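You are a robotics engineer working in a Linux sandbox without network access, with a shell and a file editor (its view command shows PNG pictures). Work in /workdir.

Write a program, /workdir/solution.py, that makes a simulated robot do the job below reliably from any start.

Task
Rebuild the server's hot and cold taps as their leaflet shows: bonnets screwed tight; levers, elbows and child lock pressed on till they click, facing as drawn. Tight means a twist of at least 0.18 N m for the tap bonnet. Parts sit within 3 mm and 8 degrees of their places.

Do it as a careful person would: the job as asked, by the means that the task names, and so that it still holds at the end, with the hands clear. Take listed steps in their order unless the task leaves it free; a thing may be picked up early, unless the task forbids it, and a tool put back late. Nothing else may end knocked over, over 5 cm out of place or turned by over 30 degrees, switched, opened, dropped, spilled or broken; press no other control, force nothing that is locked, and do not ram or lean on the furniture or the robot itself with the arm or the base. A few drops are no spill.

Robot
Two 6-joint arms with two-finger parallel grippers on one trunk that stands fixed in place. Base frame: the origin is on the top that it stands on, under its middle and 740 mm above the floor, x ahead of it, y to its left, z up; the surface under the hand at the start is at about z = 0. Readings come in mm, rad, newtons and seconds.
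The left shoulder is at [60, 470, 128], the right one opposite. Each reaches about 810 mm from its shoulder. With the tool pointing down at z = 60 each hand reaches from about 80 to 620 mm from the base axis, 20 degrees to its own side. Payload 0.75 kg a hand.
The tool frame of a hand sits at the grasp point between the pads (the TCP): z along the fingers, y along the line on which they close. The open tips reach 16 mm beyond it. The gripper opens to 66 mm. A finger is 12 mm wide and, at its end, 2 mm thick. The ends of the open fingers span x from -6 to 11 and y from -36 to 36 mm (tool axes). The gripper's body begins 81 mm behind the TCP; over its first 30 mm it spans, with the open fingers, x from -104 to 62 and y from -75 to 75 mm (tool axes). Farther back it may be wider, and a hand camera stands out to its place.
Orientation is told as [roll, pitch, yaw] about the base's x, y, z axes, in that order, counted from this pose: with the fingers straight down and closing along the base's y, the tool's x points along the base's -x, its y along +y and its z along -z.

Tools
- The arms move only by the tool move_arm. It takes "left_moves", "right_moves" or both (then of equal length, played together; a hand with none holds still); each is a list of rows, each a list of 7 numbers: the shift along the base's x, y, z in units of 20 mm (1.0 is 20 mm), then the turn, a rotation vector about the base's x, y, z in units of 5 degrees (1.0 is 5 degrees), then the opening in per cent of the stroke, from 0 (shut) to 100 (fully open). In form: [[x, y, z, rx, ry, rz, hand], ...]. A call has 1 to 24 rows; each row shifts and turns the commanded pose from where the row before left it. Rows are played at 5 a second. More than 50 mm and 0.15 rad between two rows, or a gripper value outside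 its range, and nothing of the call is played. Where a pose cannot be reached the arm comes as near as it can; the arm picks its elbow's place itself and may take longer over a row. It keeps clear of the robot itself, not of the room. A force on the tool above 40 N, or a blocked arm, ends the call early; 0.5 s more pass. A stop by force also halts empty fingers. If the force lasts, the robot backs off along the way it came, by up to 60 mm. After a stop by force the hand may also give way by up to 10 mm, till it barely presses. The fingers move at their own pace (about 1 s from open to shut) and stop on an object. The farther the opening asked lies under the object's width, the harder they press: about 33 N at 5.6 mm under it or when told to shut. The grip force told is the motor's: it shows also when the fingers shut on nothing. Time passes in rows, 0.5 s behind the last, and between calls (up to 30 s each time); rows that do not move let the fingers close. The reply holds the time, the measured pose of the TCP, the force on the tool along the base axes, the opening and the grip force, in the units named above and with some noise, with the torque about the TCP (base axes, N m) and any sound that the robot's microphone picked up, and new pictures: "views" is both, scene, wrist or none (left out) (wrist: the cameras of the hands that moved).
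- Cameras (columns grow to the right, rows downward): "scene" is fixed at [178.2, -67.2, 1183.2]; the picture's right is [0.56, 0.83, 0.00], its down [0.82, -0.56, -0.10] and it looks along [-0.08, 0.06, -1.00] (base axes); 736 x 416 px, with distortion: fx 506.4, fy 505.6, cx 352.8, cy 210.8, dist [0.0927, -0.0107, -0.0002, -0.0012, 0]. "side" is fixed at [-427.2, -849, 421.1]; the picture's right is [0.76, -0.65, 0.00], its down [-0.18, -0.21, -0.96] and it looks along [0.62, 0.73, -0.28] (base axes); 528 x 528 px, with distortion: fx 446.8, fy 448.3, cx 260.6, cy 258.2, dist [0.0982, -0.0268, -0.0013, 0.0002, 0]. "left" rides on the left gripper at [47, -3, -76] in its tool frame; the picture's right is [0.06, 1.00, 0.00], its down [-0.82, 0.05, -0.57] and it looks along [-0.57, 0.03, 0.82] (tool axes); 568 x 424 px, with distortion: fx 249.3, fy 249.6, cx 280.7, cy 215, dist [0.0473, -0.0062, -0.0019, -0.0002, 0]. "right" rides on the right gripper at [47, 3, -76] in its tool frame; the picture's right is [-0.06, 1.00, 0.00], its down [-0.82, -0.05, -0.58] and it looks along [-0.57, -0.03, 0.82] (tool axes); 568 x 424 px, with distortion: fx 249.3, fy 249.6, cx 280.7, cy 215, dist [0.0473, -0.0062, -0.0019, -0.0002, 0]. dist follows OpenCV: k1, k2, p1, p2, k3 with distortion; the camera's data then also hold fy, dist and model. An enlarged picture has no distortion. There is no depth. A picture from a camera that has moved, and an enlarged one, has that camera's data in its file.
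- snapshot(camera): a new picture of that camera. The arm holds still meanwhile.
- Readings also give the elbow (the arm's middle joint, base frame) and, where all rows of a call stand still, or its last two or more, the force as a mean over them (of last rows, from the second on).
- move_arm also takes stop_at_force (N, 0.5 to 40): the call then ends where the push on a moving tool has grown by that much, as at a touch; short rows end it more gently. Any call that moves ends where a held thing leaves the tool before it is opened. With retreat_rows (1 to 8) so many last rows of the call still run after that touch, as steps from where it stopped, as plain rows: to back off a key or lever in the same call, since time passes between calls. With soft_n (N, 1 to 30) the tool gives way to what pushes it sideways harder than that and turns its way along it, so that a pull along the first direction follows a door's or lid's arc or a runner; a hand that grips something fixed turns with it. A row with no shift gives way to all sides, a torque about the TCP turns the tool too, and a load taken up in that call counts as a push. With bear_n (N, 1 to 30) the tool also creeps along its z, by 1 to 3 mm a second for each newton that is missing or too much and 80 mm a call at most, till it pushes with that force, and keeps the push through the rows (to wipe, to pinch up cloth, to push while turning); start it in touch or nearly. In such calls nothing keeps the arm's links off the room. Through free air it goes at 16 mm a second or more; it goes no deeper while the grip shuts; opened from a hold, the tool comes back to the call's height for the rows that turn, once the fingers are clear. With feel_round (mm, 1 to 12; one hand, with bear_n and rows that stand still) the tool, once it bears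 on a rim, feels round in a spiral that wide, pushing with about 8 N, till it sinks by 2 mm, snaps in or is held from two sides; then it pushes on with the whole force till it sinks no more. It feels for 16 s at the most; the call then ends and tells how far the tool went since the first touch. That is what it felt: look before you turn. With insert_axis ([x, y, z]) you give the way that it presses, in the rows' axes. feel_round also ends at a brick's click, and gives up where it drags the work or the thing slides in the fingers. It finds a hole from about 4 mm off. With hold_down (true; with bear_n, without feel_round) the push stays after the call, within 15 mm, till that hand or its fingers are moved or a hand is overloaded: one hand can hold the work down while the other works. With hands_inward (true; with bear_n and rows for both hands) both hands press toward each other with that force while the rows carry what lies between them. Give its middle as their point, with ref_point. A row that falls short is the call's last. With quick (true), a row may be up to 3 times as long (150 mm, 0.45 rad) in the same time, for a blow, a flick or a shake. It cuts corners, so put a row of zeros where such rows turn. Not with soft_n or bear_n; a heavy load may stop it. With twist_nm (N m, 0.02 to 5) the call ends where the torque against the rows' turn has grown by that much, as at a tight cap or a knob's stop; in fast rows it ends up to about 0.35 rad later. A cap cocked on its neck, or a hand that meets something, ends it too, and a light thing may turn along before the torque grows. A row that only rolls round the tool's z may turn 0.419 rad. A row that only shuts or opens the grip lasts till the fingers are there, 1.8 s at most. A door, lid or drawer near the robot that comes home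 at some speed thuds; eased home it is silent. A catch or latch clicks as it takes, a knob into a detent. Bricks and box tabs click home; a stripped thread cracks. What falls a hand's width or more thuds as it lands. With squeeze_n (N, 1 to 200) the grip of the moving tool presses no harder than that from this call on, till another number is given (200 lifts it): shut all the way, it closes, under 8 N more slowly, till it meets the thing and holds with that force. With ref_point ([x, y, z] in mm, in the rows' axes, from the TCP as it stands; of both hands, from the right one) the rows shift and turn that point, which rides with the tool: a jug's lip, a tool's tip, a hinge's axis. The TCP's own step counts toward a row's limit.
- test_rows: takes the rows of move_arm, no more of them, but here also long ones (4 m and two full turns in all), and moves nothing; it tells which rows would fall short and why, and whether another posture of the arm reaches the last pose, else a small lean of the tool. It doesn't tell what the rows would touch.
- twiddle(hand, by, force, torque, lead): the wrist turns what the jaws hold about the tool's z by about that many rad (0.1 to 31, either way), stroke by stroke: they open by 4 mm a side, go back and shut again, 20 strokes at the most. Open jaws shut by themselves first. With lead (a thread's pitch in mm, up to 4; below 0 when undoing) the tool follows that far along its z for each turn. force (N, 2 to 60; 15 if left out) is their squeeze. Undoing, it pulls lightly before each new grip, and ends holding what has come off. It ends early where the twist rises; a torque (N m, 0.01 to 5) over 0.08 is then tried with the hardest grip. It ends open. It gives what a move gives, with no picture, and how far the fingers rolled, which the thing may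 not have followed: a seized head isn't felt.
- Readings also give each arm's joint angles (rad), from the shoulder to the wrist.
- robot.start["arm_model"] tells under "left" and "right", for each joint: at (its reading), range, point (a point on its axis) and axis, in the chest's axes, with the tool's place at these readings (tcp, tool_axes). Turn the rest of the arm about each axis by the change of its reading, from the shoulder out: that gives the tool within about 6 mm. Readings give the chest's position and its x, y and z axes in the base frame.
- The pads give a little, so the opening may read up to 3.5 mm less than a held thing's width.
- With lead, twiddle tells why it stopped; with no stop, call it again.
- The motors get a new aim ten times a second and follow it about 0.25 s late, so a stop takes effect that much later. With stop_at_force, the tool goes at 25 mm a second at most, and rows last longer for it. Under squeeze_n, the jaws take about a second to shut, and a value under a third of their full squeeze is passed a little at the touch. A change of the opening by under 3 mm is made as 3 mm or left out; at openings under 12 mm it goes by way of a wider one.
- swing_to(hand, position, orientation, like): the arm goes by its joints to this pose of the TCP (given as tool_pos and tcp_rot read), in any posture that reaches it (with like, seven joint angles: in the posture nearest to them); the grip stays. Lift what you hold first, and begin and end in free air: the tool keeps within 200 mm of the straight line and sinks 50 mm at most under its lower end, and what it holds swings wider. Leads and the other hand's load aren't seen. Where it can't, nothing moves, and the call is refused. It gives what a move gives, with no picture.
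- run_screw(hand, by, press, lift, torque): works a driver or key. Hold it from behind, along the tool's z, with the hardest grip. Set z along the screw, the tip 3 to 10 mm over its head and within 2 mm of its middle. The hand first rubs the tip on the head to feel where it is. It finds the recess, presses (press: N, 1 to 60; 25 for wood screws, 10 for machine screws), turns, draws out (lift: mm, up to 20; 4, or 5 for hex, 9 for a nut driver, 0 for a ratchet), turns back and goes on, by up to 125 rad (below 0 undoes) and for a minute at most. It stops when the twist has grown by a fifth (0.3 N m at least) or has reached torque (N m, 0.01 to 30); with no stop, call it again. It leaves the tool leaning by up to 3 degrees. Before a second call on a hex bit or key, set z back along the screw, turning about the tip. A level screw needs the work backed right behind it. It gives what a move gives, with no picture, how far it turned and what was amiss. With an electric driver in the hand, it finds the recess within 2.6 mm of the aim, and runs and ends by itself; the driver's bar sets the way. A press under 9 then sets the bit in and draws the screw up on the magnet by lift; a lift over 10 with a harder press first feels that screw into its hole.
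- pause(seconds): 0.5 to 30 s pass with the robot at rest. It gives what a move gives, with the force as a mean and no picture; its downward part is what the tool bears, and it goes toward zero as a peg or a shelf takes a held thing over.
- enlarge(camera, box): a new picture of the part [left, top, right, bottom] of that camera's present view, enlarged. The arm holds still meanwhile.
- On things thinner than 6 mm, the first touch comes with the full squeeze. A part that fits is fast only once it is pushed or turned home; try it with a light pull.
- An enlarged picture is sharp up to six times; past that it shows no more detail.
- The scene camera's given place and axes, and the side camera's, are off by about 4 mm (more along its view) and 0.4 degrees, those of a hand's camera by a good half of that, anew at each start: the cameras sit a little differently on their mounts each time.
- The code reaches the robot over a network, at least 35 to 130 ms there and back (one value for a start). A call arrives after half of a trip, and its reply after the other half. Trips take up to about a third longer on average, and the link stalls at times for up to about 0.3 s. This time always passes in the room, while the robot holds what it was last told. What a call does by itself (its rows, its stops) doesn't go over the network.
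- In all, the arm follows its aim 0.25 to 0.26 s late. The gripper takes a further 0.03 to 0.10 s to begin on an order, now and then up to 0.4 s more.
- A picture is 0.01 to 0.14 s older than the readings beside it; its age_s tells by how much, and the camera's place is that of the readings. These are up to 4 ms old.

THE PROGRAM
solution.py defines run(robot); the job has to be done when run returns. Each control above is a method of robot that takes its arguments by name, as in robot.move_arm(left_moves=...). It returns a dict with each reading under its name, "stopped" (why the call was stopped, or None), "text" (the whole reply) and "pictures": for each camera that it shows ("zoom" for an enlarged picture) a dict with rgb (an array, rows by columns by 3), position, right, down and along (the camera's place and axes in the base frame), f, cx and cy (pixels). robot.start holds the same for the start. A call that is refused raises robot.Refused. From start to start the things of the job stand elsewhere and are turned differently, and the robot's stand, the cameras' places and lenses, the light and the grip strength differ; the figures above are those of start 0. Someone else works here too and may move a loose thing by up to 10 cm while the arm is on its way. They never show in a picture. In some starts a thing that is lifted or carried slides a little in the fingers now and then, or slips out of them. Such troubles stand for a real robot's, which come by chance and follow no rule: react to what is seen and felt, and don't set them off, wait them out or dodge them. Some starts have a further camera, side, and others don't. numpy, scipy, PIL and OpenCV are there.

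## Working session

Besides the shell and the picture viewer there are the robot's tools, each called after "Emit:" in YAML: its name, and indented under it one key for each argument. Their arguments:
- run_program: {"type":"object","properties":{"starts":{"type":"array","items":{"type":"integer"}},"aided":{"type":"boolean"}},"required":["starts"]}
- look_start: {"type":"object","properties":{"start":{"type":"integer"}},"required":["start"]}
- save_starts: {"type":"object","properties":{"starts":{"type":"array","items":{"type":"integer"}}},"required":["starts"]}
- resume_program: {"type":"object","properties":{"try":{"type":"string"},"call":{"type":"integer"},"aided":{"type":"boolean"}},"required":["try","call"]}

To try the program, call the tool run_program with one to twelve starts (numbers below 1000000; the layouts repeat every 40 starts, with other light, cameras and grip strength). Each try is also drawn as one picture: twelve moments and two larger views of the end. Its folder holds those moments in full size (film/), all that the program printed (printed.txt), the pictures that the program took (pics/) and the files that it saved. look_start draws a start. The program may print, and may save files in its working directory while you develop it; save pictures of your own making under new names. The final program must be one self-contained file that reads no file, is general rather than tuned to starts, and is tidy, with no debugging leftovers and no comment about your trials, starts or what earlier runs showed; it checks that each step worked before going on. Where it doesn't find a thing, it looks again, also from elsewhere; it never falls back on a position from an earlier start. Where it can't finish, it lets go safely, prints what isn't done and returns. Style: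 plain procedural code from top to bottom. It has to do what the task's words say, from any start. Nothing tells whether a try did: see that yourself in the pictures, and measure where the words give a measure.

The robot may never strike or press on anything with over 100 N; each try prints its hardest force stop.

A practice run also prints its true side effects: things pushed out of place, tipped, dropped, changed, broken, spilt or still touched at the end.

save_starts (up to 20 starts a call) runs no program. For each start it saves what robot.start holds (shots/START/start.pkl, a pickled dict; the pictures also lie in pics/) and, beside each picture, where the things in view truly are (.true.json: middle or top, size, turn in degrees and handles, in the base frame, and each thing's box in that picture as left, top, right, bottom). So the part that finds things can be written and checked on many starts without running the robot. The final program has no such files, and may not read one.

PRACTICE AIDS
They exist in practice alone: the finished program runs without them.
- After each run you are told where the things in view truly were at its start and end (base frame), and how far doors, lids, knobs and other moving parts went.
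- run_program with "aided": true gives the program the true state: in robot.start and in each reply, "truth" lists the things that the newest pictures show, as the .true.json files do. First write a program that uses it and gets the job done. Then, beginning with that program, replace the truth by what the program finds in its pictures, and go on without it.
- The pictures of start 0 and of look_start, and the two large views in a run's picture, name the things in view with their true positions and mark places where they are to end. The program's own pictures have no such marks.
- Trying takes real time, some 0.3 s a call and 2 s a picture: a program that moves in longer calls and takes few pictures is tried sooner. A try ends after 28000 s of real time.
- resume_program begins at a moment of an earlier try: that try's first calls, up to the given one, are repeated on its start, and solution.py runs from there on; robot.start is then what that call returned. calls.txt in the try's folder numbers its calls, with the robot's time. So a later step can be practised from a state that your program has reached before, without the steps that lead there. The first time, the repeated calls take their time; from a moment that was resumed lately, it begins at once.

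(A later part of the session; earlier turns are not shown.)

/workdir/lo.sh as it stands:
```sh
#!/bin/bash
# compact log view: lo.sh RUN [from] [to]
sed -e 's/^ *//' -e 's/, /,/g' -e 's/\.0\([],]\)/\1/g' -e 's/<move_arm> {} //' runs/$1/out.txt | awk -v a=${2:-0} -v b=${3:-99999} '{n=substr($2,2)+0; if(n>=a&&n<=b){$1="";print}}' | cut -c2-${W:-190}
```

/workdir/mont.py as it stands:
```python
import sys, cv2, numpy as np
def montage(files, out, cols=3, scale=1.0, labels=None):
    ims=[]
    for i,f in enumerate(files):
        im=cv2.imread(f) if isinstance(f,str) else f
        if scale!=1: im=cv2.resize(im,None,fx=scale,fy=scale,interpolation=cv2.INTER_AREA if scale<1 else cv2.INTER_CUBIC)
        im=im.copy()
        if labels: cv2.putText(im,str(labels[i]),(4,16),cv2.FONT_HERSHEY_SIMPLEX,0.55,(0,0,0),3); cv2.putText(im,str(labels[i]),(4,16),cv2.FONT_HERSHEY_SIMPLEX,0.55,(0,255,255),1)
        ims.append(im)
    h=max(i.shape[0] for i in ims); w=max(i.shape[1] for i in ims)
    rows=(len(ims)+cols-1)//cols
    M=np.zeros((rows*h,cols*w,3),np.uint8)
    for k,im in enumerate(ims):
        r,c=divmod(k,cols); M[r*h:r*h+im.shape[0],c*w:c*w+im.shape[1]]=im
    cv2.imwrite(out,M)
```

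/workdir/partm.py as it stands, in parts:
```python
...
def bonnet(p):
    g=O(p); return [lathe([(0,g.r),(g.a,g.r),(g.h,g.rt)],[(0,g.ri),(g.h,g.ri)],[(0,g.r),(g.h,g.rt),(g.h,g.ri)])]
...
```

Emit:
run_program:
  starts: [1024,1025,1027,1028,1029,1030,1031,1032,1033,1034,1035,1036]
  aided: true

```text
start 1024: the program ran to its end; ended at 1344 s after 804 calls; force stops 0; side effects: none; picture: runs/045_start1024/film.png
truly, at the start (base frame, mm): valve cup middle [471.0, 220.0, 10.0], turned 2.0 degrees; valve stem middle [482.0, -2.0, 26.0], turned -110.0 degrees; valve spring middle [483.0, 66.0, 8.0], turned -105.0 degrees; sealing ring middle [327.0, 294.0, 21.0], turned -60.0 degrees; valve cup middle [241.0, -168.0, 10.0], turned -123.0 degrees; valve stem middle [356.0, -339.0, 26.0], turned -160.0 degrees; valve spring middle [346.0, -228.0, 8.0], turned 31.0 degrees; sealing ring middle [495.0, -187.0, 21.0], turned -99.0 degrees; tap bonnet middle [185.0, 5.0, 12.0], turned 57.0 degrees; red tap lever middle [505.0, -312.0, 13.0], turned 35.0 degrees; inlet elbow middle [369.0, 119.0, 10.0], turned 34.0 degrees; tap bonnet middle [338.0, -277.0, 12.0], turned -25.0 degrees; blue tap lever middle [208.0, 190.0, 10.0], turned 146.0 degrees; inlet elbow middle [154.0, -118.0, 8.0], turned 154.0 degrees; child lock button middle [446.0, -250.0, 7.0], turned -152.0 degrees; tap parts block middle [351.0, 252.0, 10.0], turned -60.0 degrees
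truly, at the end (base frame, mm): valve cup middle [342.0, 38.0, 60.0], turned -37.0 degrees; valve stem middle [342.0, 38.0, 82.0], turned -118.0 degrees; valve spring middle [342.0, 37.0, 81.0], turned -127.0 degrees; sealing ring middle [341.0, 38.0, 69.0], turned -76.0 degrees; valve cup middle [342.0, -59.0, 60.0], turned -125.0 degrees; valve stem middle [342.0, -59.0, 82.0], turned -132.0 degrees; valve spring middle [341.0, -58.0, 81.0], turned 42.0 degrees; sealing ring middle [341.0, -58.0, 69.0], turned -71.0 degrees; tap bonnet middle [342.0, 38.0, 83.0], turned 16.0 degrees; red tap lever middle [322.0, 38.0, 108.0], turned -89.0 degrees; inlet elbow middle [414.0, -57.0, 78.0], turned -86.0 degrees; tap bonnet middle [342.0, -58.0, 83.0], turned -10.0 degrees; blue tap lever middle [321.0, -58.0, 104.0], turned -90.0 degrees; inlet elbow middle [414.0, 38.0, 78.0], turned -90.0 degrees; child lock button middle [342.0, 38.0, 121.0], turned -134.0 degrees; tap parts block middle [351.0, 252.0, 10.0], turned -61.0 degrees
Both taps are rebuilt.

start 1025: the program ran to its end; ended at 785 s after 411 calls; force stops 0; side effects: none; picture: runs/045_start1025/film.png
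truly, at the start (base frame, mm): valve cup middle [74.0, 159.0, 10.0], turned -91.0 degrees; valve stem middle [388.0, 183.0, 26.0], turned -140.0 degrees; valve spring middle [169.0, 234.0, 8.0], turned 22.0 degrees; sealing ring middle [289.0, 359.0, 21.0], turned -96.0 degrees; valve cup middle [385.0, -372.0, 10.0], turned -46.0 degrees; valve stem middle [219.0, -231.0, 26.0], turned -17.0 degrees; valve spring middle [109.0, 103.0, 8.0], turned 138.0 degrees; sealing ring middle [387.0, -267.0, 21.0], turned -117.0 degrees; tap bonnet middle [440.0, 191.0, 12.0], turned -129.0 degrees; red tap lever middle [205.0, -82.0, 13.0], turned -15.0 degrees; inlet elbow middle [144.0, 154.0, 8.0], turned -66.0 degrees; tap bonnet middle [236.0, -279.0, 12.0], turned -98.0 degrees; blue tap lever middle [171.0, 358.0, 10.0], turned -6.0 degrees; inlet elbow middle [208.0, 132.0, 8.0], turned 104.0 degrees; child lock button middle [450.0, -55.0, 7.0], turned -3.0 degrees; tap parts block middle [409.0, -224.0, 10.0], turned -117.0 degrees
truly, at the end (base frame, mm): valve cup middle [292.0, 88.0, 60.0], turned -57.0 degrees; valve stem middle [292.0, 89.0, 82.0], turned -154.0 degrees; valve spring middle [292.0, -8.0, 81.0], turned 12.0 degrees; sealing ring middle [299.0, -8.0, 83.0], turned -116.0 degrees; valve cup middle [292.0, -8.0, 60.0], turned -10.0 degrees; valve stem middle [291.0, -8.0, 82.0], turned -18.0 degrees; valve spring middle [292.0, 89.0, 81.0], turned 171.0 degrees; sealing ring middle [295.0, -8.0, 79.0], turned -65.0 degrees; tap bonnet middle [440.0, 191.0, 12.0], turned -129.0 degrees; red tap lever middle [205.0, -82.0, 13.0], turned -15.0 degrees; inlet elbow middle [144.0, 154.0, 8.0], turned -66.0 degrees; tap bonnet middle [236.0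, -279.0, 12.0], turned -98.0 degrees; blue tap lever middle [171.0, 358.0, 10.0], turned -6.0 degrees; inlet elbow middle [208.0, 132.0, 8.0], turned 104.0 degrees; child lock button middle [450.0, -55.0, 7.0], turned -3.0 degrees; tap parts block middle [284.0, 310.0, 10.0], turned -96.0 degrees
^^^^
RuntimeError: dev: search too long

start 1027: the program ran to its end; ended at 1182 s after 726 calls; force stops 0; side effects: none; picture: runs/045_start1027/film.png
truly, at the start (base frame, mm): valve cup middle [440.0, 426.0, 10.0], turned 107.0 degrees; valve stem middle [450.0, 276.0, 26.0], turned 151.0 degrees; valve spring middle [429.0, 191.0, 8.0], turned -79.0 degrees; sealing ring middle [365.0, 323.0, 21.0], turned -90.0 degrees; valve cup middle [155.0, -103.0, 10.0], turned 28.0 degrees; valve stem middle [305.0, -50.0, 30.0], turned 90.0 degrees; valve spring middle [236.0, -392.0, 8.0], turned -175.0 degrees; sealing ring middle [317.0, -239.0, 21.0], turned -100.0 degrees; tap bonnet middle [216.0, 66.0, 12.0], turned -97.0 degrees; red tap lever middle [231.0, -44.0, 13.0], turned -168.0 degrees; inlet elbow middle [301.0, 291.0, 8.0], turned 154.0 degrees; tap bonnet middle [411.0, -250.0, 12.0], turned 55.0 degrees; blue tap lever middle [436.0, 82.0, 10.0], turned 77.0 degrees; inlet elbow middle [166.0, -11.0, 8.0], turned -143.0 degrees; child lock button middle [431.0, -153.0, 7.0], turned 147.0 degrees; tap parts block middle [365.0, 275.0, 10.0], turned -90.0 degrees
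truly, at the end (base frame, mm): valve cup middle [292.0, 88.0, 60.0], turned 54.0 degrees; valve stem middle [292.0, -8.0, 82.0], turned 123.0 degrees; valve spring middle [292.0, 88.0, 81.0], turned -109.0 degrees; sealing ring middle [292.0, 88.0, 69.0], turned -120.0 degrees; valve cup middle [292.0, -8.0, 60.0], turned 7.0 degrees; valve spring middle [293.0, -9.0, 81.0], turned -140.0 degrees; sealing ring middle [292.0, -8.0, 69.0], turned -88.0 degrees; tap bonnet middle [292.0, 88.0, 83.0], turned -67.0 degrees; red tap lever middle [272.0, 88.0, 108.0], turned -90.0 degrees; inlet elbow middle [364.0, 88.0, 78.0], turned -89.0 degrees; tap bonnet middle [292.0, -8.0, 83.0], turned 84.0 degrees; blue tap lever middle [271.0, -8.0, 104.0], turned -91.0 degrees; inlet elbow middle [364.0, -8.0, 78.0], turned -90.0 degrees; child lock button middle [292.0, 88.0, 121.0], turned 162.0 degrees; tap parts block middle [365.0, 275.0, 10.0], turned -90.0 degrees; tap parts block middle [325.0, -192.0, 10.0], turned -100.0 degrees
Both taps are rebuilt.

start 1028: the program ran to its end; ended at 1959 s after 1101 calls; force stops 0; side effects: none; picture: runs/045_start1028/film.png
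truly, at the start (base frame, mm): valve cup middle [317.0, 204.0, 10.0], turned -70.0 degrees; valve stem middle [203.0, 165.0, 26.0], turned -93.0 degrees; valve spring middle [420.0, 321.0, 8.0], turned 113.0 degrees; sealing ring middle [389.0, 238.0, 21.0], turned -60.0 degrees; valve cup middle [195.0, -166.0, 10.0], turned 20.0 degrees; valve stem middle [472.0, -37.0, 26.0], turned 105.0 degrees; valve spring middle [154.0, -86.0, 8.0], turned 129.0 degrees; sealing ring middle [349.0, -344.0, 21.0], turned -109.0 degrees; tap bonnet middle [255.0, 196.0, 12.0], turned 58.0 degrees; red tap lever middle [213.0, -320.0, 13.0], turned 45.0 degrees; inlet elbow middle [171.0, -7.0, 8.0], turned 71.0 degrees; tap bonnet middle [122.0, -258.0, 12.0], turned -170.0 degrees; blue tap lever middle [263.0, -15.0, 10.0], turned -46.0 degrees; inlet elbow middle [498.0, -258.0, 8.0], turned 49.0 degrees; child lock button middle [302.0, -439.0, 7.0], turned 134.0 degrees; tap parts block middle [413.0, 197.0, 10.0], turned -60.0 degrees
truly, at the end (base frame, mm): valve cup middle [342.0, -12.0, 60.0], turned -69.0 degrees; valve stem middle [342.0, -12.0, 82.0], turned -94.0 degrees; valve spring middle [343.0, -12.0, 81.0], turned 101.0 degrees; sealing ring middle [342.0, -12.0, 69.0], turned -45.0 degrees; valve cup middle [342.0, -108.0, 60.0], turned 30.0 degrees; valve stem middle [342.0, -108.0, 82.0], turned 118.0 degrees; valve spring middle [342.0, -108.0, 81.0], turned 112.0 degrees; sealing ring middle [342.0, -108.0, 69.0], turned -63.0 degrees; tap bonnet middle [342.0, -12.0, 83.0], turned 39.0 degrees; red tap lever middle [213.0, -320.0, 13.0], turned 45.0 degrees; inlet elbow middle [542.0, 8.0, 11.0], turned 172.0 degrees; tap bonnet middle [342.0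, -108.0, 83.0], turned 156.0 degrees; blue tap lever middle [263.0, -15.0, 10.0], turned -46.0 degrees; inlet elbow middle [414.0, -108.0, 78.0], turned -90.0 degrees; child lock button middle [302.0, -439.0, 7.0], turned 134.0 degrees
^^^^
RuntimeError: dev: search too long

start 1029: the program ran to its end; ended at 1134 s after 613 calls; force stops 0; side effects: none; picture: runs/045_start1029/film.png
truly, at the start (base frame, mm): valve cup middle [297.0, 280.0, 10.0], turned -84.0 degrees; valve stem middle [277.0, -129.0, 26.0], turned -148.0 degrees; valve spring middle [358.0, 146.0, 8.0], turned 99.0 degrees; sealing ring middle [226.0, 289.0, 21.0], turned -93.0 degrees; valve cup middle [191.0, -406.0, 10.0], turned -167.0 degrees; valve stem middle [277.0, -172.0, 26.0], turned -105.0 degrees; valve spring middle [206.0, -171.0, 8.0], turned -81.0 degrees; sealing ring middle [264.0, -334.0, 21.0], turned -106.0 degrees; tap bonnet middle [337.0, -10.0, 12.0], turned 58.0 degrees; red tap lever middle [130.0, -265.0, 13.0], turned 120.0 degrees; inlet elbow middle [14.0, 250.0, 8.0], turned 124.0 degrees; tap bonnet middle [353.0, -105.0, 12.0], turned -102.0 degrees; blue tap lever middle [27.0, 96.0, 10.0], turned -173.0 degrees; inlet elbow middle [50.0, -66.0, 8.0], turned 176.0 degrees; child lock button middle [-89.0, -215.0, 7.0], turned -162.0 degrees; tap leaflet middle [502.0, -67.0, 133.0], turned -86.0 degrees
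truly, at the end (base frame, mm): valve cup middle [191.0, 38.0, 60.0], turned -113.0 degrees; valve stem middle [192.0, 38.0, 82.0], turned -152.0 degrees; valve spring middle [192.0, 38.0, 81.0], turned 77.0 degrees; sealing ring middle [192.0, 39.0, 69.0], turned -107.0 degrees; valve cup middle [192.0, -57.0, 60.0], turned -139.0 degrees; valve stem middle [192.0, -57.0, 82.0], turned -83.0 degrees; valve spring middle [192.0, -56.0, 81.0], turned -60.0 degrees; sealing ring middle [191.0, -58.0, 69.0], turned -60.0 degrees; tap bonnet middle [192.0, 38.0, 83.0], turned 52.0 degrees; red tap lever middle [130.0, -265.0, 13.0], turned 120.0 degrees; inlet elbow middle [14.0, 250.0, 8.0], turned 124.0 degrees; tap bonnet middle [192.0, -57.0, 101.0], turned -30.0 degrees; blue tap lever middle [27.0, 96.0, 10.0], turned -173.0 degrees; inlet elbow middle [50.0, -66.0, 8.0], turned 176.0 degrees; child lock button middle [-89.0, -215.0, 7.0], turned -162.0 degrees; tap parts block middle [277.0, -287.0, 10.0], turned -106.0 degrees
^^^^
RuntimeError: dev: search too long

start 1030: the program ran to its end; ended at 1745 s after 1014 calls; force stops 0; side effects: none; picture: runs/045_start1030/film.png
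truly, at the start (base frame, mm): valve cup middle [366.0, 135.0, 10.0], turned -50.0 degrees; valve stem middle [96.0, 69.0, 26.0], turned 138.0 degrees; valve spring middle [215.0, 140.0, 8.0], turned 148.0 degrees; sealing ring middle [302.0, 297.0, 21.0], turned -74.0 degrees; valve cup middle [287.0, -237.0, 10.0], turned 84.0 degrees; valve stem middle [258.0, -288.0, 26.0], turned 74.0 degrees; valve spring middle [387.0, -89.0, 8.0], turned -12.0 degrees; sealing ring middle [398.0, -302.0, 21.0], turned -78.0 degrees; tap bonnet middle [165.0, 321.0, 12.0], turned 108.0 degrees; red tap lever middle [148.0, -133.0, 13.0], turned 98.0 degrees; inlet elbow middle [386.0, 68.0, 8.0], turned 88.0 degrees; tap bonnet middle [366.0, -9.0, 12.0], turned 132.0 degrees; blue tap lever middle [137.0, -35.0, 10.0], turned -157.0 degrees; inlet elbow middle [260.0, -173.0, 8.0], turned 46.0 degrees; child lock button middle [326.0, -373.0, 7.0], turned -27.0 degrees; tap parts block middle [388.0, -255.0, 10.0], turned -78.0 degrees
truly, at the end (base frame, mm): valve cup middle [242.0, 38.0, 60.0], turned -59.0 degrees; valve stem middle [242.0, 38.0, 82.0], turned 172.0 degrees; valve spring middle [243.0, 39.0, 81.0], turned 155.0 degrees; sealing ring middle [242.0, 38.0, 69.0], turned -102.0 degrees; valve cup middle [242.0, -58.0, 60.0], turned 99.0 degrees; valve stem middle [242.0, -58.0, 82.0], turned 91.0 degrees; valve spring middle [242.0, -59.0, 81.0], turned 14.0 degrees; sealing ring middle [242.0, -58.0, 69.0], turned -13.0 degrees; tap bonnet middle [242.0, 38.0, 83.0], turned -11.0 degrees; red tap lever middle [222.0, 38.0, 108.0], turned -89.0 degrees; inlet elbow middle [314.0, -58.0, 78.0], turned -89.0 degrees; tap bonnet middle [242.0, -58.0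, 83.0], turned 178.0 degrees; blue tap lever middle [221.0, -58.0, 104.0], turned -90.0 degrees; inlet elbow middle [314.0, 38.0, 78.0], turned -89.0 degrees; child lock button middle [242.0, 38.0, 121.0], turned 33.0 degrees; tap parts block middle [315.0, 251.0, 10.0], turned -74.0 degrees
Both taps are rebuilt.

start 1031: the program ran to its end; ended at 1228 s after 768 calls; force stops 0; side effects: none; picture: runs/045_start1031/film.png
truly, at the start (base frame, mm): valve cup middle [238.0, -54.0, 10.0], turned 171.0 degrees; valve stem middle [436.0, 2.0, 26.0], turned -47.0 degrees; valve spring middle [437.0, 225.0, 8.0], turned 43.0 degrees; sealing ring middle [364.0, 302.0, 21.0], turned -91.0 degrees; valve cup middle [461.0, 106.0, 10.0], turned -14.0 degrees; valve stem middle [147.0, 56.0, 26.0], turned -76.0 degrees; valve spring middle [264.0, -329.0, 8.0], turned -138.0 degrees; sealing ring middle [364.0, -269.0, 21.0], turned -83.0 degrees; tap bonnet middle [161.0, 253.0, 12.0], turned 132.0 degrees; red tap lever middle [437.0, 62.0, 13.0], turned -84.0 degrees; inlet elbow middle [213.0, 334.0, 8.0], turned -98.0 degrees; tap bonnet middle [446.0, -113.0, 12.0], turned -48.0 degrees; blue tap lever middle [177.0, -11.0, 10.0], turned 175.0 degrees; inlet elbow middle [256.0, -166.0, 8.0], turned 147.0 degrees; child lock button middle [147.0, -156.0, 7.0], turned 54.0 degrees; tap parts block middle [358.0, -222.0, 10.0], turned -83.0 degrees
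truly, at the end (base frame, mm): valve cup middle [292.0, -8.0, 60.0], turned 173.0 degrees; valve stem middle [292.0, 88.0, 82.0], turned -71.0 degrees; valve spring middle [292.0, 87.0, 81.0], turned 9.0 degrees; sealing ring middle [292.0, 89.0, 69.0], turned -122.0 degrees; valve cup middle [292.0, 88.0, 60.0], turned -19.0 degrees; valve stem middle [291.0, -8.0, 82.0], turned -62.0 degrees; valve spring middle [291.0, -8.0, 81.0], turned -135.0 degrees; sealing ring middle [291.0, -8.0, 69.0], turned -30.0 degrees; tap bonnet middle [292.0, 88.0, 83.0], turned 133.0 degrees; red tap lever middle [272.0, 89.0, 108.0], turned -92.0 degrees; inlet elbow middle [364.0, -8.0, 78.0], turned -89.0 degrees; tap bonnet middle [292.0, -8.0, 83.0], turned -32.0 degrees; blue tap lever middle [271.0, -8.0, 104.0], turned -90.0 degrees; inlet elbow middle [364.0, 88.0, 78.0], turned -91.0 degrees; child lock button middle [292.0, 88.0, 121.0], turned 65.0 degrees; tap parts block middle [364.0, 254.0, 10.0], turned -91.0 degrees
Both taps are rebuilt.

start 1032: the program ran to its end; ended at 1226 s after 775 calls; force stops 0; side effects: none; picture: runs/045_start1032/film.png
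truly, at the start (base frame, mm): valve cup middle [437.0, 230.0, 10.0], turned -59.0 degrees; valve stem middle [288.0, 25.0, 30.0], turned -41.0 degrees; valve spring middle [349.0, 192.0, 8.0], turned -78.0 degrees; sealing ring middle [374.0, 351.0, 21.0], turned -94.0 degrees; valve cup middle [447.0, 99.0, 10.0], turned -74.0 degrees; valve stem middle [478.0, -73.0, 26.0], turned 26.0 degrees; valve spring middle [347.0, -345.0, 8.0], turned -141.0 degrees; sealing ring middle [328.0, -275.0, 21.0], turned -80.0 degrees; tap bonnet middle [268.0, 388.0, 12.0], turned -115.0 degrees; red tap lever middle [288.0, -114.0, 13.0], turned -78.0 degrees; inlet elbow middle [115.0, 209.0, 8.0], turned -90.0 degrees; tap bonnet middle [446.0, -231.0, 12.0], turned 140.0 degrees; blue tap lever middle [135.0, 56.0, 10.0], turned 92.0 degrees; inlet elbow middle [460.0, 0.0, 8.0], turned 97.0 degrees; child lock button middle [189.0, 123.0, 7.0], turned -163.0 degrees; tap parts block middle [319.0, -228.0, 10.0], turned -80.0 degrees
truly, at the end (base frame, mm): valve cup middle [292.0, -8.0, 60.0], turned -65.0 degrees; valve stem middle [292.0, 88.0, 82.0], turned -27.0 degrees; sealing ring middle [292.0, 88.0, 69.0], turned -124.0 degrees; valve cup middle [292.0, 88.0, 60.0], turned -89.0 degrees; valve stem middle [292.0, -8.0, 82.0], turned 43.0 degrees; valve spring middle [292.0, -7.0, 81.0], turned -109.0 degrees; sealing ring middle [291.0, -9.0, 69.0], turned -31.0 degrees; tap bonnet middle [292.0, 88.0, 83.0], turned 107.0 degrees; red tap lever middle [272.0, 87.0, 108.0], turned -89.0 degrees; inlet elbow middle [364.0, -8.0, 78.0], turned -89.0 degrees; tap bonnet middle [292.0, -8.0, 83.0], turned 168.0 degrees; blue tap lever middle [272.0, -9.0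, 104.0], turned -88.0 degrees; inlet elbow middle [364.0, 88.0, 78.0], turned -92.0 degrees; child lock button middle [292.0, 88.0, 121.0], turned -179.0 degrees; tap parts block middle [371.0, 303.0, 10.0], turned -94.0 degrees; tap parts block middle [319.0, -228.0, 10.0], turned -80.0 degrees
Both taps are rebuilt.

start 1033: the program ran to its end; ended at 1633 s after 962 calls; force stops 1, the hardest at 40 N; side effects: none; picture: runs/045_start1033/film.png
truly, at the start (base frame, mm): valve cup middle [380.0, 318.0, 10.0], turned 172.0 degrees; valve stem middle [205.0, -87.0, 26.0], turned -54.0 degrees; valve spring middle [121.0, 244.0, 8.0], turned 113.0 degrees; sealing ring middle [374.0, 200.0, 21.0], turned -94.0 degrees; valve cup middle [100.0, -39.0, 10.0], turned 24.0 degrees; valve stem middle [248.0, -205.0, 26.0], turned 4.0 degrees; valve spring middle [431.0, -161.0, 8.0], turned 136.0 degrees; sealing ring middle [416.0, -335.0, 21.0], turned -65.0 degrees; tap bonnet middle [425.0, -43.0, 12.0], turned -126.0 degrees; red tap lever middle [95.0, -302.0, 13.0], turned 63.0 degrees; inlet elbow middle [235.0, 132.0, 8.0], turned 96.0 degrees; tap bonnet middle [175.0, 45.0, 12.0], turned -147.0 degrees; blue tap lever middle [212.0, 216.0, 10.0], turned -52.0 degrees; inlet elbow middle [187.0, -157.0, 8.0], turned 75.0 degrees; child lock button middle [244.0, -321.0, 7.0], turned -56.0 degrees; tap parts block middle [371.0, 152.0, 10.0], turned -94.0 degrees
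truly, at the end (base frame, mm): valve cup middle [291.0, -12.0, 60.0], turned 143.0 degrees; valve stem middle [292.0, -108.0, 82.0], turned -69.0 degrees; valve spring middle [293.0, -12.0, 81.0], turned 127.0 degrees; sealing ring middle [292.0, -12.0, 69.0], turned -107.0 degrees; valve cup middle [292.0, -108.0, 60.0], turned -40.0 degrees; valve stem middle [291.0, -12.0, 82.0], turned 0.0 degrees; valve spring middle [293.0, -109.0, 81.0], turned 153.0 degrees; sealing ring middle [292.0, -108.0, 69.0], turned -21.0 degrees; tap bonnet middle [292.0, -108.0, 83.0], turned -82.0 degrees; red tap lever middle [271.0, -12.0, 108.0], turned -91.0 degrees; inlet elbow middle [364.0, -108.0, 78.0], turned -92.0 degrees; tap bonnet middle [292.0, -12.0, 83.0], turned 167.0 degrees; blue tap lever middle [271.0, -108.0, 104.0], turned -89.0 degrees; inlet elbow middle [364.0, -12.0, 78.0], turned -91.0 degrees; child lock button middle [292.0, -12.0, 121.0], turned -46.0 degrees; tap parts block middle [395.0, -291.0, 10.0], turned -65.0 degrees
Both taps are rebuilt.

start 1034: the program ran to its end; ended at 1141 s after 608 calls; force stops 0; side effects: none; picture: runs/045_start1034/film.png
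truly, at the start (base frame, mm): valve cup middle [170.0, 39.0, 10.0], turned 102.0 degrees; valve stem middle [125.0, -44.0, 26.0], turned 81.0 degrees; valve spring middle [323.0, -58.0, 12.0], turned -79.0 degrees; sealing ring middle [384.0, 187.0, 21.0], turned -64.0 degrees; valve cup middle [241.0, -88.0, 10.0], turned 119.0 degrees; valve stem middle [196.0, -477.0, 26.0], turned 148.0 degrees; valve spring middle [415.0, -45.0, 8.0], turned -34.0 degrees; sealing ring middle [329.0, -330.0, 21.0], turned -99.0 degrees; tap bonnet middle [209.0, 187.0, 12.0], turned -104.0 degrees; red tap lever middle [441.0, -165.0, 13.0], turned 56.0 degrees; inlet elbow middle [161.0, -90.0, 8.0], turned 147.0 degrees; tap bonnet middle [470.0, -47.0, 12.0], turned 78.0 degrees; blue tap lever middle [379.0, 271.0, 10.0], turned -99.0 degrees; inlet elbow middle [337.0, -458.0, 8.0], turned 103.0 degrees; child lock button middle [175.0, -266.0, 7.0], turned 155.0 degrees; tap parts block middle [405.0, 143.0, 10.0], turned -64.0 degrees
truly, at the end (base frame, mm): valve cup middle [292.0, -108.0, 60.0], turned 81.0 degrees; valve stem middle [292.0, -13.0, 82.0], turned 72.0 degrees; valve spring middle [292.0, -107.0, 81.0], turned -99.0 degrees; sealing ring middle [292.0, -12.0, 69.0], turned -63.0 degrees; valve cup middle [292.0, -12.0, 60.0], turned 101.0 degrees; valve stem middle [291.0, -108.0, 82.0], turned -157.0 degrees; valve spring middle [291.0, -12.0, 81.0], turned -8.0 degrees; sealing ring middle [292.0, -108.0, 69.0], turned -67.0 degrees; tap bonnet middle [292.0, -12.0, 83.0], turned -165.0 degrees; red tap lever middle [441.0, -165.0, 13.0], turned 56.0 degrees; inlet elbow middle [161.0, -90.0, 8.0], turned 147.0 degrees; tap bonnet middle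 [470.0, -47.0, 12.0], turned 78.0 degrees; blue tap lever middle [379.0, 271.0, 10.0], turned -99.0 degrees; inlet elbow middle [337.0, -458.0, 8.0], turned 103.0 degrees; child lock button middle [175.0, -266.0, 7.0], turned 155.0 degrees; tap parts block middle [336.0, -283.0, 10.0], turned -99.0 degrees
The bonnet was not found, or it would not go into its place.
Not done: bonnet, elbow, red lever, blue lever, lock

start 1035: the program ran to its end; ended at 1330 s after 822 calls; force stops 2, the hardest at 40 N; side effects: none; picture: runs/045_start1035/film.png
truly, at the start (base frame, mm): valve cup middle [444.0, 57.0, 10.0], turned -58.0 degrees; valve stem middle [464.0, 2.0, 26.0], turned -176.0 degrees; valve spring middle [315.0, 9.0, 12.0], turned 77.0 degrees; sealing ring middle [376.0, 206.0, 21.0], turned -101.0 degrees; valve cup middle [349.0, -427.0, 10.0], turned -164.0 degrees; valve stem middle [152.0, -250.0, 26.0], turned 168.0 degrees; valve spring middle [314.0, -238.0, 8.0], turned -174.0 degrees; sealing ring middle [257.0, -374.0, 21.0], turned -78.0 degrees; tap bonnet middle [225.0, 202.0, 12.0], turned 155.0 degrees; red tap lever middle [428.0, -218.0, 13.0], turned -109.0 degrees; inlet elbow middle [192.0, 28.0, 8.0], turned -27.0 degrees; tap bonnet middle [17.0, -315.0, 12.0], turned -122.0 degrees; blue tap lever middle [180.0, 328.0, 10.0], turned 14.0 degrees; inlet elbow middle [179.0, -90.0, 8.0], turned 150.0 degrees; child lock button middle [85.0, -315.0, 7.0], turned 156.0 degrees; tap parts block middle [366.0, 159.0, 10.0], turned -101.0 degrees
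truly, at the end (base frame, mm): valve cup middle [292.0, -12.0, 60.0], turned -85.0 degrees; valve stem middle [292.0, -11.0, 82.0], turned 155.0 degrees; valve spring middle [292.0, -11.0, 81.0], turned 83.0 degrees; sealing ring middle [292.0, -12.0, 69.0], turned -105.0 degrees; valve cup middle [292.0, -109.0, 60.0], turned -86.0 degrees; valve stem middle [292.0, -109.0, 82.0], turned 167.0 degrees; valve spring middle [292.0, -109.0, 81.0], turned -156.0 degrees; sealing ring middle [292.0, -108.0, 69.0], turned -47.0 degrees; tap bonnet middle [292.0, -12.0, 83.0], turned 156.0 degrees; red tap lever middle [272.0, -13.0, 108.0], turned -88.0 degrees; inlet elbow middle [364.0, -108.0, 78.0], turned -90.0 degrees; tap bonnet middle [292.0, -108.0, 83.0], turned 175.0 degrees; blue tap lever middle [271.0, -108.0, 104.0], turned -91.0 degrees; inlet elbow middle [364.0, -12.0, 78.0], turned -88.0 degrees; child lock button middle [292.0, -12.0, 121.0], turned 95.0 degrees; tap parts block middle [247.0, -327.0, 10.0], turned -78.0 degrees
Both taps are rebuilt.

start 1036: the program ran to its end; ended at 1275 s after 689 calls; force stops 0; side effects: none; picture: runs/045_start1036/film.png
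truly, at the start (base frame, mm): valve cup middle [274.0, 206.0, 10.0], turned 77.0 degrees; valve stem middle [431.0, 317.0, 26.0], turned -19.0 degrees; valve spring middle [157.0, 365.0, 8.0], turned 152.0 degrees; sealing ring middle [353.0, 298.0, 21.0], turned -83.0 degrees; valve cup middle [448.0, 52.0, 10.0], turned 144.0 degrees; valve stem middle [418.0, -111.0, 26.0], turned 177.0 degrees; valve spring middle [189.0, -281.0, 8.0], turned 96.0 degrees; sealing ring middle [311.0, -259.0, 21.0], turned -89.0 degrees; tap bonnet middle [333.0, 384.0, 12.0], turned -69.0 degrees; red tap lever middle [442.0, -26.0, 13.0], turned 57.0 degrees; inlet elbow middle [45.0, 270.0, 8.0], turned 174.0 degrees; tap bonnet middle [219.0, 111.0, 12.0], turned 149.0 degrees; blue tap lever middle [436.0, 112.0, 10.0], turned -127.0 degrees; inlet elbow middle [60.0, -151.0, 8.0], turned 176.0 degrees; child lock button middle [313.0, -364.0, 7.0], turned 81.0 degrees; tap parts block middle [310.0, -211.0, 10.0], turned -89.0 degrees
truly, at the end (base frame, mm): valve cup middle [292.0, -8.0, 60.0], turned 62.0 degrees; valve stem middle [306.0, 58.0, 10.0], turned -55.0 degrees; valve spring middle [301.0, 55.0, 10.0], turned -51.0 degrees; sealing ring middle [292.0, 89.0, 69.0], turned -104.0 degrees; valve cup middle [292.0, 87.0, 60.0], turned 136.0 degrees; valve stem middle [292.0, -9.0, 82.0], turned -155.0 degrees; valve spring middle [293.0, -8.0, 81.0], turned 95.0 degrees; sealing ring middle [292.0, -8.0, 69.0], turned -72.0 degrees; tap bonnet middle [292.0, -8.0, 83.0], turned -114.0 degrees; red tap lever middle [442.0, -26.0, 13.0], turned 57.0 degrees; inlet elbow middle [45.0, 270.0, 8.0], turned 174.0 degrees; tap bonnet middle [293.0, 88.0, 94.0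], turned 167.0 degrees; blue tap lever middle [436.0, 112.0, 10.0], turned -127.0 degrees; inlet elbow middle [60.0, -151.0, 8.0], turned 176.0 degrees; child lock button middle [313.0, -364.0, 7.0], turned 81.0 degrees; tap parts block middle [358.0, 251.0, 10.0], turned -83.0 degrees
The bonnet could not be fastened.
Not done: bonnet, elbow, red lever, blue lever, lock
```

```bash
cd /workdir
W=165 ./lo.sh 045_start1025 225 330
```

```text
#225 look True q0.69 col0.99 d [-0.1,-0.1,-0.2] pic51
#227 grip w4.9 f6.4 miss [1,1]
#230 held q0.80 w4.5 d [0.1,0,0] [0,0,0] pic52
#231 stopped in row 14 (right hand): the held thing left the tool [cmd=meas]
#232 NOT HELD q0.29 w0.0 d [-0,-0,0] [0,0,0] pic53 TRUE [295,-8] z[62,96] yaw-64 tilt36
#232 PUT BACK ring
#235 MOVE FAILED
#237 closer ring[384,-266,20] q1.00 -> ['ring[288,358,20] q0.83'] pic54
#240 closer ring[288,358,20] q0.83 -> ['ring[286,361,21] q0.89n'] pic55
#240 == ring[286,361,21] q0.89n side -1 left cost 3.4 1.0 sort [0,0,0] q [-0.4,-0.1,2.4,0,0.8,0.1]
#242 look True q0.75 col0.98 d [-0.5,0.4,-0.3] pic56
#244 look True q0.70 col1.00 d [0,-0.2,-0.1] pic57
#251 grip w4.2 f28.2 miss [2,0.9]
#254 held q0.80 w4.5 d [-1.6,0.1,0.3] [1,0,-1] pic58
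#256 held q0.65 w4.5 d [-0.1,-0,0.5] [0,0,0] pic59
#258 held q0.61 w4.5 d [0,0.1,-0.1] [0,0,0] pic60
#260 held q0.53 w4.5 d [-0,-0,-0] [0,0,0] pic61
#268 ring at [-0.1,-0,0] lean 4 w4.9 us q0.74 [0.5,-0.3,-0.3]
#274 INSPECT ring -1 False q0.89 col0.33 [0.1,-0.5,16.1] tilt6 turn-30 us q0.75 [-0.5,-0.8,-0.4] pic62 TRUE [295,-8] z[62,96] yaw-65 tilt36
#280 INSPECT ring 1 False q1.00 col0.00 [-0,0,-0] tilt0 turn0 us q0.82 [-0.2,0.9,0.2] pic63 TRUE [295,-8] z[62,96] yaw-65 tilt36
#284 INSPECT ring -1 False q1.00 col0.86 [-0,0,0] tilt0 turn0 us q0.70 [-0,0.6,0.2] pic64 TRUE [295,-8] z[62,96] yaw-65 tilt36
```

```bash
cd /workdir && python an.py 045_start1028 170 | head -50;  python an.py 045_start1029 170 | head -40
```

```text
045_start1028 1958.5 #1101 END cpu 304
  stem #136 settle failed [2,4.3] [-1,0.7,0.8,-0,1.5,0] [-4.9,8.3,-2.7]
  elbow #594 held q0.56 w17.2 d [0.9,0.1,-0.2] [1,6,-2] pic93
  elbow #603 held q0.51 w17.4 d [0.4,0.1,-0.7] [0,7,-3] pic95
  elbow #625 INSPECT elbow -1 True q0.78 col1.00 [-0.9,-0.1,3.7] tilt8 turn2 pic99 TRUE [415,-108] z[63,97] yaw-88 tilt9
  elbow #726 settle failed [2.1,3.1] [1,0.8,0.8,-0.1,1.5,1] [-0.7,-1.5,2.9]
  elbow #738 settle failed [3.9,6] [1,0.8,0.8,-0.1,1.5,1] [13,19.1,1.8]
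  elbow #745 INSPECT elbow 1 False q0.88 col0.00 [1.8,3.1,13.5] tilt1 turn0 pic121 TRUE [414,-108] z[64,92] yaw-90 tilt0
  elbow #749 INSPECT elbow 1 False q1.00 col0.09 [0,-0,0] tilt0 turn0 pic122 TRUE [414,-108] z[64,92] yaw-90 tilt0
  elbow #762 SEARCHED ['elbow'] missing [] ['elbow[488,-6,10] q0.89 up-0.0n']
  elbow #859 INSPECT elbow 1 True q0.75 col1.00 [-1.2,-0.2,8.3] tilt22 turn6 pic143 TRUE [418,-9] z[60,101] yaw-81 tilt22
  elbow #887 heard: thud
  elbow #888 look False q0.06 col0.00 d [0,0,0] pic149
  elbow #889 MOVE FAILED
  elbow #907 SEARCHED ['elbow'] missing [] ['elbow[165,-124,10] q0.83 up-0.0']
  elbow #1101 DEV ABORT
045_start1029 1134.0 #613 END cpu 189
  bonnet #257 stopped in row 5 (right hand): the held thing left the tool [cmd=meas]
  bonnet #258 NOT HELD q0.10 w21.7 d [0,-0,0] [0,0,0] pic63 TRUE [352,-105] z[12,35] yaw-102 tilt0
  bonnet #258 PUT BACK bonnet
  bonnet #262 MOVE FAILED
  bonnet #390 INSPECT bonnet -1 False q1.00 col0.39 [0,0,0] tilt0 turn0 pic78 TRUE [337,-10] z[0,23] yaw58 tilt0
  bonnet #407 SEARCHED ['bonnet'] missing [] ['bonnet[390,-162,11] q0.80']
  bonnet #432 held q0.53 w35.3 d [-1.5,-0,2.7] [1,6,0] pic86
  bonnet #453 INSPECT bonnet -1 False q0.89 col0.30 [1.6,2.9,15] tilt1 turn44 pic92 TRUE [192,-57] z[89,112] yaw-30 tilt180
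  bonnet #613 DEV ABORT
```

```bash
cd /workdir && python an.py 045_start1034 170 | head -40;  python an.py 045_start1036 170 | head -40
```

```text
045_start1034 1140.9 #608 END cpu 250
  stem #132 HOOKED True [273,-59,11] TRUE [269,-59] z[4,20] yaw-82 tilt0
  bonnet #434 INSPECT bonnet -1 False q1.00 col0.17 [0,-0,0] tilt0 turn0 pic85 TRUE [292,-12] z[71,94] yaw-165 tilt0
  bonnet #460 SEARCHED ['bonnet'] missing [] ['bonnet[356,-167,23] q0.86 up0.1n']
  bonnet #462 look False q0.31 col0.00 d [0,0,0] pic87
  bonnet #463 MOVE FAILED
  bonnet #471 INSPECT bonnet -1 False q1.00 col0.02 [0,-0,0] tilt0 turn0 pic89 TRUE [292,-12] z[71,94] yaw-165 tilt0
  bonnet #504 SEARCHED ['bonnet'] missing [] ['bonnet[270,-22,23] q0.89 up0.0n','bonnet[271,37,23] q0.86 up0.0n']
  bonnet #508 look False q0.16 col0.11 d [0,0,0] pic91
  bonnet #509 MOVE FAILED
  bonnet #607 INSTALL FAILED bonnet
045_start1036 1275.4 #689 END cpu 191
  spring #178 INSPECT spring -1 False q1.00 col0.98 [0,0,0] tilt0 turn0 pic39 TRUE [292,89] z[73,89] yaw138 tilt0
  spring #271 SEARCHED ['spring'] missing [] ['spring[193,-279,7] q0.70n']
  bonnet #490 INSPECT bonnet 1 False q1.18 col0.22 [0.5,-0.2,8.4] tilt0 turn-14 pic79 TRUE [292,-8] z[71,94] yaw-114 tilt0
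  bonnet #497 INSPECT bonnet 1 False q1.00 col0.09 [-0,0,0] tilt0 turn0 pic80 TRUE [292,-8] z[71,94] yaw-114 tilt0
  bonnet #515 SEARCHED ['bonnet'] missing [] ['bonnet[168,-28,11] q0.82']
  bonnet #688 SCREWED False
  bonnet #688 INSTALL FAILED bonnet
```

```bash
cd /workdir && W=150 ./lo.sh 045_start1034 284 330 | head -8; W=170 ./lo.sh 045_start1034 425 610; echo; W=170 ./lo.sh 045_start1036 465 560 | head -50
```

```text
#285 held q0.74 w4.3 d [-0.1,-0,0.1] [0,0,0] pic67
#287 held q0.71 w4.3 d [0,0,-0.1] [0,0,0] pic68
#289 held q0.72 w4.3 d [0,-0,0] [0,0,0] pic69
#300 ring at [0,0,-0.3] lean 5 w4.3 us q0.79 [-0.7,-0.3,-0.5]
#304 INSPECT ring 1 True q0.72 col1.00 [0.2,0.4,-0.6] tilt0 turn0 us q0.75 [-0.7,-0.6,0.1] pic70 TRUE [292,-12] z[66,71] yaw-62 tilt0
#304 STEP bonnet cpu 93
#306 closer bonnet[219,186,11] q0.89 -> ['bonnet[476,-52,11] q0.87','bonnet[214,186,12] q1.04n'] pic71
#306 == bonnet[214,186,12] q1.04n side 1 left cost 0.2 0.1 sort [0,0,0] q [-1.1,0.1,2.1,0,0.9,-0]
#428 INSPECT bonnet 1 True q0.82 col0.81 [0.2,0.4,-0.4] tilt0 turn0 us q0.81 [-0.2,0,-0.2] pic83 TRUE [292,-12] z[71,94] yaw-165 tilt0
#428 SCREWED True
#430 closer bonnet[476,-52,11] q0.87 -> [] pic84
#434 INSPECT bonnet -1 False q1.00 col0.17 [0,-0,0] tilt0 turn0 us q0.81 [0.1,-0.1,0.7] pic85 TRUE [292,-12] z[71,94] yaw-165 tilt0
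#451 closer bonnet[476,-52,11] q0.50 -> [] pic86
#460 SEARCHED ['bonnet'] missing [] ['bonnet[356,-167,23] q0.86 up0.1n']
#460 == bonnet[356,-167,23] q0.86 up0.1n side None right cost 12.3 0.3 sort [0,-90,0] q [0.8,0.4,1.8,0,1,-0.8]
#462 look False q0.31 col0.00 d [0,0,0] pic87
#463 MOVE FAILED
#465 closer bonnet[356,-167,23] q0.86 up0.1 -> [] pic88
#471 INSPECT bonnet -1 False q1.00 col0.02 [0,-0,0] tilt0 turn0 us q0.89 [0.3,-1.1,1.3] pic89 TRUE [292,-12] z[71,94] yaw-165 tilt0
#489 closer bonnet[476,-52,11] q0.50 -> [] pic90
#504 SEARCHED ['bonnet'] missing [] ['bonnet[270,-22,23] q0.89 up0.0n','bonnet[271,37,23] q0.86 up0.0n']
#504 == bonnet[270,-22,23] q0.89 up0.0n side None right cost 13.7 1.4 sort [0,-105,0] q [1.2,0.5,1.5,-0.3,1.1,1.4]
#508 look False q0.16 col0.11 d [0,0,0] pic91
#509 MOVE FAILED
#511 closer bonnet[270,-22,23] q0.89 up0.0 -> ['bonnet[271,37,23] q0.86 up0.0n'] pic92
#511 == bonnet[271,37,23] q0.86 up0.0n side None right cost 15.8 2.1 sort [0,105,0] q [1.3,0.7,1.2,-0.3,1.2,-1.7]
#514 look False q0.24 col0.44 d [0,0,0] pic93
#515 MOVE FAILED
#517 closer bonnet[271,37,23] q0.86 up0.0 -> [] pic94
#521 INSPECT bonnet -1 False q1.00 col0.15 [0,-0,0] tilt0 turn0 us q0.83 [0.3,-0.1,0.2] pic95 TRUE [292,-12] z[71,94] yaw-165 tilt0
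#538 closer bonnet[476,-52,11] q0.50 -> [] pic96
#553 SEARCHED ['bonnet'] missing [] ['bonnet[270,-22,23] q0.70 up0.0n']
#553 == bonnet[270,-22,23] q0.70 up0.0n side None right cost 14.5 1.6 sort [0,105,0] q [1.3,0.5,1.5,-0.3,1,-1.7]
#557 look False q0.19 col0.67 d [0,0,0] pic97
#558 MOVE FAILED
#560 closer bonnet[270,-22,23] q0.70 up0.0 -> [] pic98
#567 INSPECT bonnet -1 False q1.00 col0.34 [0,-0,0] tilt0 turn0 us q0.89 [0.4,-1.1,1.3] pic99 TRUE [292,-12] z[71,94] yaw-165 tilt0
#585 closer bonnet[476,-52,11] q0.50 -> [] pic100
#600 SEARCHED ['bonnet'] missing [] ['bonnet[270,-23,23] q0.70 up0.0n']
#600 == bonnet[270,-23,23] q0.70 up0.0n side None right cost 15.8 3.4 sort [0,-105,0] q [1.3,0.5,1.5,-0.3,1.1,1.4]
#604 look False q0.16 col0.13 d [0,0,0] pic101
#605 MOVE FAILED
#607 closer bonnet[270,-23,23] q0.70 up0.0 -> [] pic102
#607 INSTALL FAILED bonnet
#608 END cpu 250

#466 look True q0.81 col0.60 d [0,0.6,0.7] pic73
#468 look True q0.81 col0.20 d [-0.3,-0.1,-0.3] pic74
#471 grip w35.4 f9.5 miss [1.9,0]
#474 held q0.74 w35.4 d [0.3,0.1,0.5] [0,0,0] pic75
#476 held q0.69 w35.4 d [0.1,-0,-0.3] [-1,2,0] pic76
#478 held q0.64 w35.4 d [0,-0,-0.1] [0,0,0] pic77
#480 held q0.64 w35.4 d [0,-0,-0.1] [0,0,0] pic78
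#484 lowered True us q0.77 [-0,-0.1,0.3] from [0,0.3,-1.2] to [0.5,-0,1] dF [1,-4,10] w35.4 lean 2
#490 INSPECT bonnet 1 False q1.18 col0.22 [0.5,-0.2,8.4] tilt0 turn-14 us q0.82 [0.1,-0.6,0.3] pic79 TRUE [292,-8] z[71,94] yaw-114 tilt0
#497 INSPECT bonnet 1 False q1.00 col0.09 [-0,0,0] tilt0 turn0 us q0.74 [0.3,0.7,0.8] pic80 TRUE [292,-8] z[71,94] yaw-114 tilt0
#515 SEARCHED ['bonnet'] missing [] ['bonnet[168,-28,11] q0.82']
#518 closer bonnet[168,-28,11] q0.82 -> ['bonnet[167,-27,11] q0.89n'] pic81
#518 == bonnet[167,-27,11] q0.89n side 1 left cost 0.1 0.1 sort [0,0,0] q [-1.4,0.7,1.3,0,1.2,-0.1]
#520 look True q0.69 col0.57 d [-0.3,0.3,-0.2] pic82
#522 look True q0.72 col0.23 d [0.1,-0.1,-0.2] pic83
#526 grip w36.0 f9.7 miss [0.2,0.1]
#529 held q0.66 w36.0 d [0.2,0.2,0.1] [0,-2,0] pic84
#531 held q0.67 w36.0 d [0.1,-0.1,-0.1] [0,0,0] pic85
#533 held q0.60 w36.0 d [0,0,-0.1] [0,0,0] pic86
#535 held q0.63 w36.0 d [-0,-0,0] [0,0,0] pic87
#538 lowered True us q0.79 [0.3,-0.1,0.1] from [-0.2,-0.2,0.1] to [0.4,-0.4,3.6] dF [-4,4,7] w36.0 lean 1
#538 STUCK bonnet 3.6 stir 0.6
#541 held q0.63 w36.0 d [-0.1,-0,-0.2] [0,-2,0] pic88
#543 held q0.58 w36.0 d [-0,0,0.1] [0,0,0] pic89
#545 held q0.64 w36.0 d [-0,-0,-0] [0,0,0] pic90
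#552 lowered True us q0.80 [0.5,-0.6,0.5] from [-0.1,0.4,0.5] to [0.5,-0.4,3] dF [8,-12,15] w36.0 lean 3
#558 INSPECT bonnet 1 False q0.89 col0.43 [1.1,-1,10.5] tilt0 turn15 us q0.80 [0.5,-0.8,0.4] pic91 TRUE [293,87] z[82,105] yaw85 tilt180
```

```bash
cd /workdir && cat sf.py vs.py; python sf.py 045_start1034 84,86,87,91 4 0.8 && cp tmp/a.png tmp/b.png && python sf.py 045_start1036 74,79,80,91 4 0.8 && python vs.py; W=170 ./lo.sh 045_start1036 559 700 | head -40
```

```text
import sys,cv2
from mont import montage
d=sys.argv[1]; d=d if '/' in d else 'runs/'+d
ks=[int(k) for k in sys.argv[2].split(',')]
montage([cv2.imread(f'{d}/fits/{k:03d}.jpg') for k in ks],'tmp/a.png',int(sys.argv[3]) if len(sys.argv)>3 else 3,float(sys.argv[4]) if len(sys.argv)>4 else 1,ks)
import cv2,numpy as np
a=cv2.imread('tmp/b.png');b=cv2.imread('tmp/a.png');w=max(a.shape[1],b.shape[1])
cv2.imwrite('tmp/a.png',np.vstack([np.pad(x,((0,0),(0,w-x.shape[1]),(0,0))) for x in (a,b)]))
#562 INSPECT bonnet 1 True q0.68 col0.83 [0.9,-0.8,10.3] tilt0 turn0 us q0.75 [0.2,-0.7,1] pic92 TRUE [293,87] z[82,105] yaw85 tilt180
#568 down on bonnet left h20.8 roll140 True us q0.78 [-0.1,-1.1,-0.3]
#571 twist 140..-140 lag 0.005 w36.4 [-0.04,0.04,0.02] [1.6,0.4,-0.9]
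#575 INSPECT bonnet 1 True q0.66 col0.63 [1.5,-0.3,11] tilt0 turn0 us q0.79 [0.5,-0.4,0.5] pic93 TRUE [294,88] z[82,105] yaw164 tilt180
#580 down on bonnet left h21.5 roll140 True us q0.80 [-0.1,-0.9,-0.1]
#583 twist 140..-140 lag 0.010 w36.0 [0.12,0.11,0.06] [0.3,-0.9,-1.3]
#587 INSPECT bonnet 1 True q0.60 col0.64 [-0.4,-0.9,11.3] tilt0 turn0 us q0.81 [0.5,-0.3,0.1] pic94 TRUE [292,87] z[82,105] yaw-116 tilt180
#592 down on bonnet left h21.8 roll140 True us q0.79 [-0.3,-1,-0.1]
#596 twist 140..-140 lag 0.011 w35.4 [0.16,0.13,0.03] [0.2,-0.1,-0.6]
#600 INSPECT bonnet 1 True q0.62 col0.67 [-1.2,0.1,11.4] tilt1 turn0 us q0.81 [0.4,-0.3,0.7] pic95 TRUE [291,88] z[82,105] yaw-33 tilt180
#605 down on bonnet left h21.9 roll140 True us q0.78 [-0.2,-1,0.2]
#609 twist 140..-140 lag 0.011 w36.0 [0.26,0.08,-0.01] [0.6,-0.1,-1.1]
#613 INSPECT bonnet 1 True q0.64 col0.67 [-0.5,-0.5,11] tilt0 turn0 us q0.81 [0.5,-0.5,0.3] pic96 TRUE [292,87] z[82,106] yaw48 tilt179
#618 down on bonnet left h21.5 roll140 True us q0.79 [-0.4,-0.8,0.2]
#621 twist 140..-140 lag 0.010 w36.0 [0.19,0.1,0.02] [0.9,0.6,-1.5]
#625 INSPECT bonnet 1 True q0.65 col0.66 [0.2,0.2,11.1] tilt0 turn0 us q0.80 [0.3,-0.3,0.1] pic97 TRUE [293,88] z[82,105] yaw127 tilt180
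#630 down on bonnet left h21.6 roll140 True us q0.79 [-0.1,-1,-0.1]
#634 twist 140..-140 lag 0.013 w35.4 [0.06,0.1,0.01] [0.1,-0,-1.8]
#638 INSPECT bonnet 1 True q0.65 col0.64 [-1.1,-0,11] tilt0 turn0 us q0.80 [0.4,-0.3,0.1] pic98 TRUE [291,88] z[82,106] yaw-152 tilt179
#643 down on bonnet left h21.5 roll140 True us q0.78 [-0.3,-1,-0.1]
#646 twist 140..-140 lag 0.013 w36.0 [0.02,-0.05,0] [1.3,-0.5,-0.2]
#650 INSPECT bonnet 1 True q0.62 col0.67 [-0.7,-0.4,11.2] tilt0 turn0 us q0.79 [0.4,-0.4,0.2] pic99 TRUE [292,88] z[82,105] yaw-73 tilt180
#655 down on bonnet left h21.7 roll140 True us q0.79 [-0.2,-0.8,-0.1]
#658 twist 140..-140 lag 0.015 w36.0 [0.22,0.15,0.04] [-0.4,-0,-1.3]
#662 INSPECT bonnet 1 True q0.61 col0.68 [-1.3,0.2,11.6] tilt1 turn0 us q0.79 [0.4,-0.4,0.2] pic100 TRUE [291,88] z[82,105] yaw7 tilt180
#667 down on bonnet left h22.1 roll140 True us q0.78 [-0.2,-0.9,-0]
#670 twist 140..-140 lag 0.011 w35.4 [0.25,0.14,0.03] [0.9,-0.2,-1]
#674 INSPECT bonnet 1 True q0.66 col0.67 [-0.7,-0.1,11] tilt0 turn0 us q0.80 [0.6,-0.5,0.6] pic101 TRUE [292,88] z[82,106] yaw87 tilt179
#681 down on bonnet left h21.5 roll140 True us q0.79 [-0,-1,-0.1]
#684 twist 140..-140 lag 0.008 w36.0 [0.17,0.01,-0.01] [1.8,-0.3,-0.5]
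#688 INSPECT bonnet 1 True q0.62 col0.64 [0.8,-0.3,10.7] tilt0 turn0 us q0.81 [0.3,-0.5,1.2] pic102 TRUE [293,88] z[82,105] yaw167 tilt180
#688 SCREWED False
#688 INSTALL FAILED bonnet
#689 END cpu 191
```

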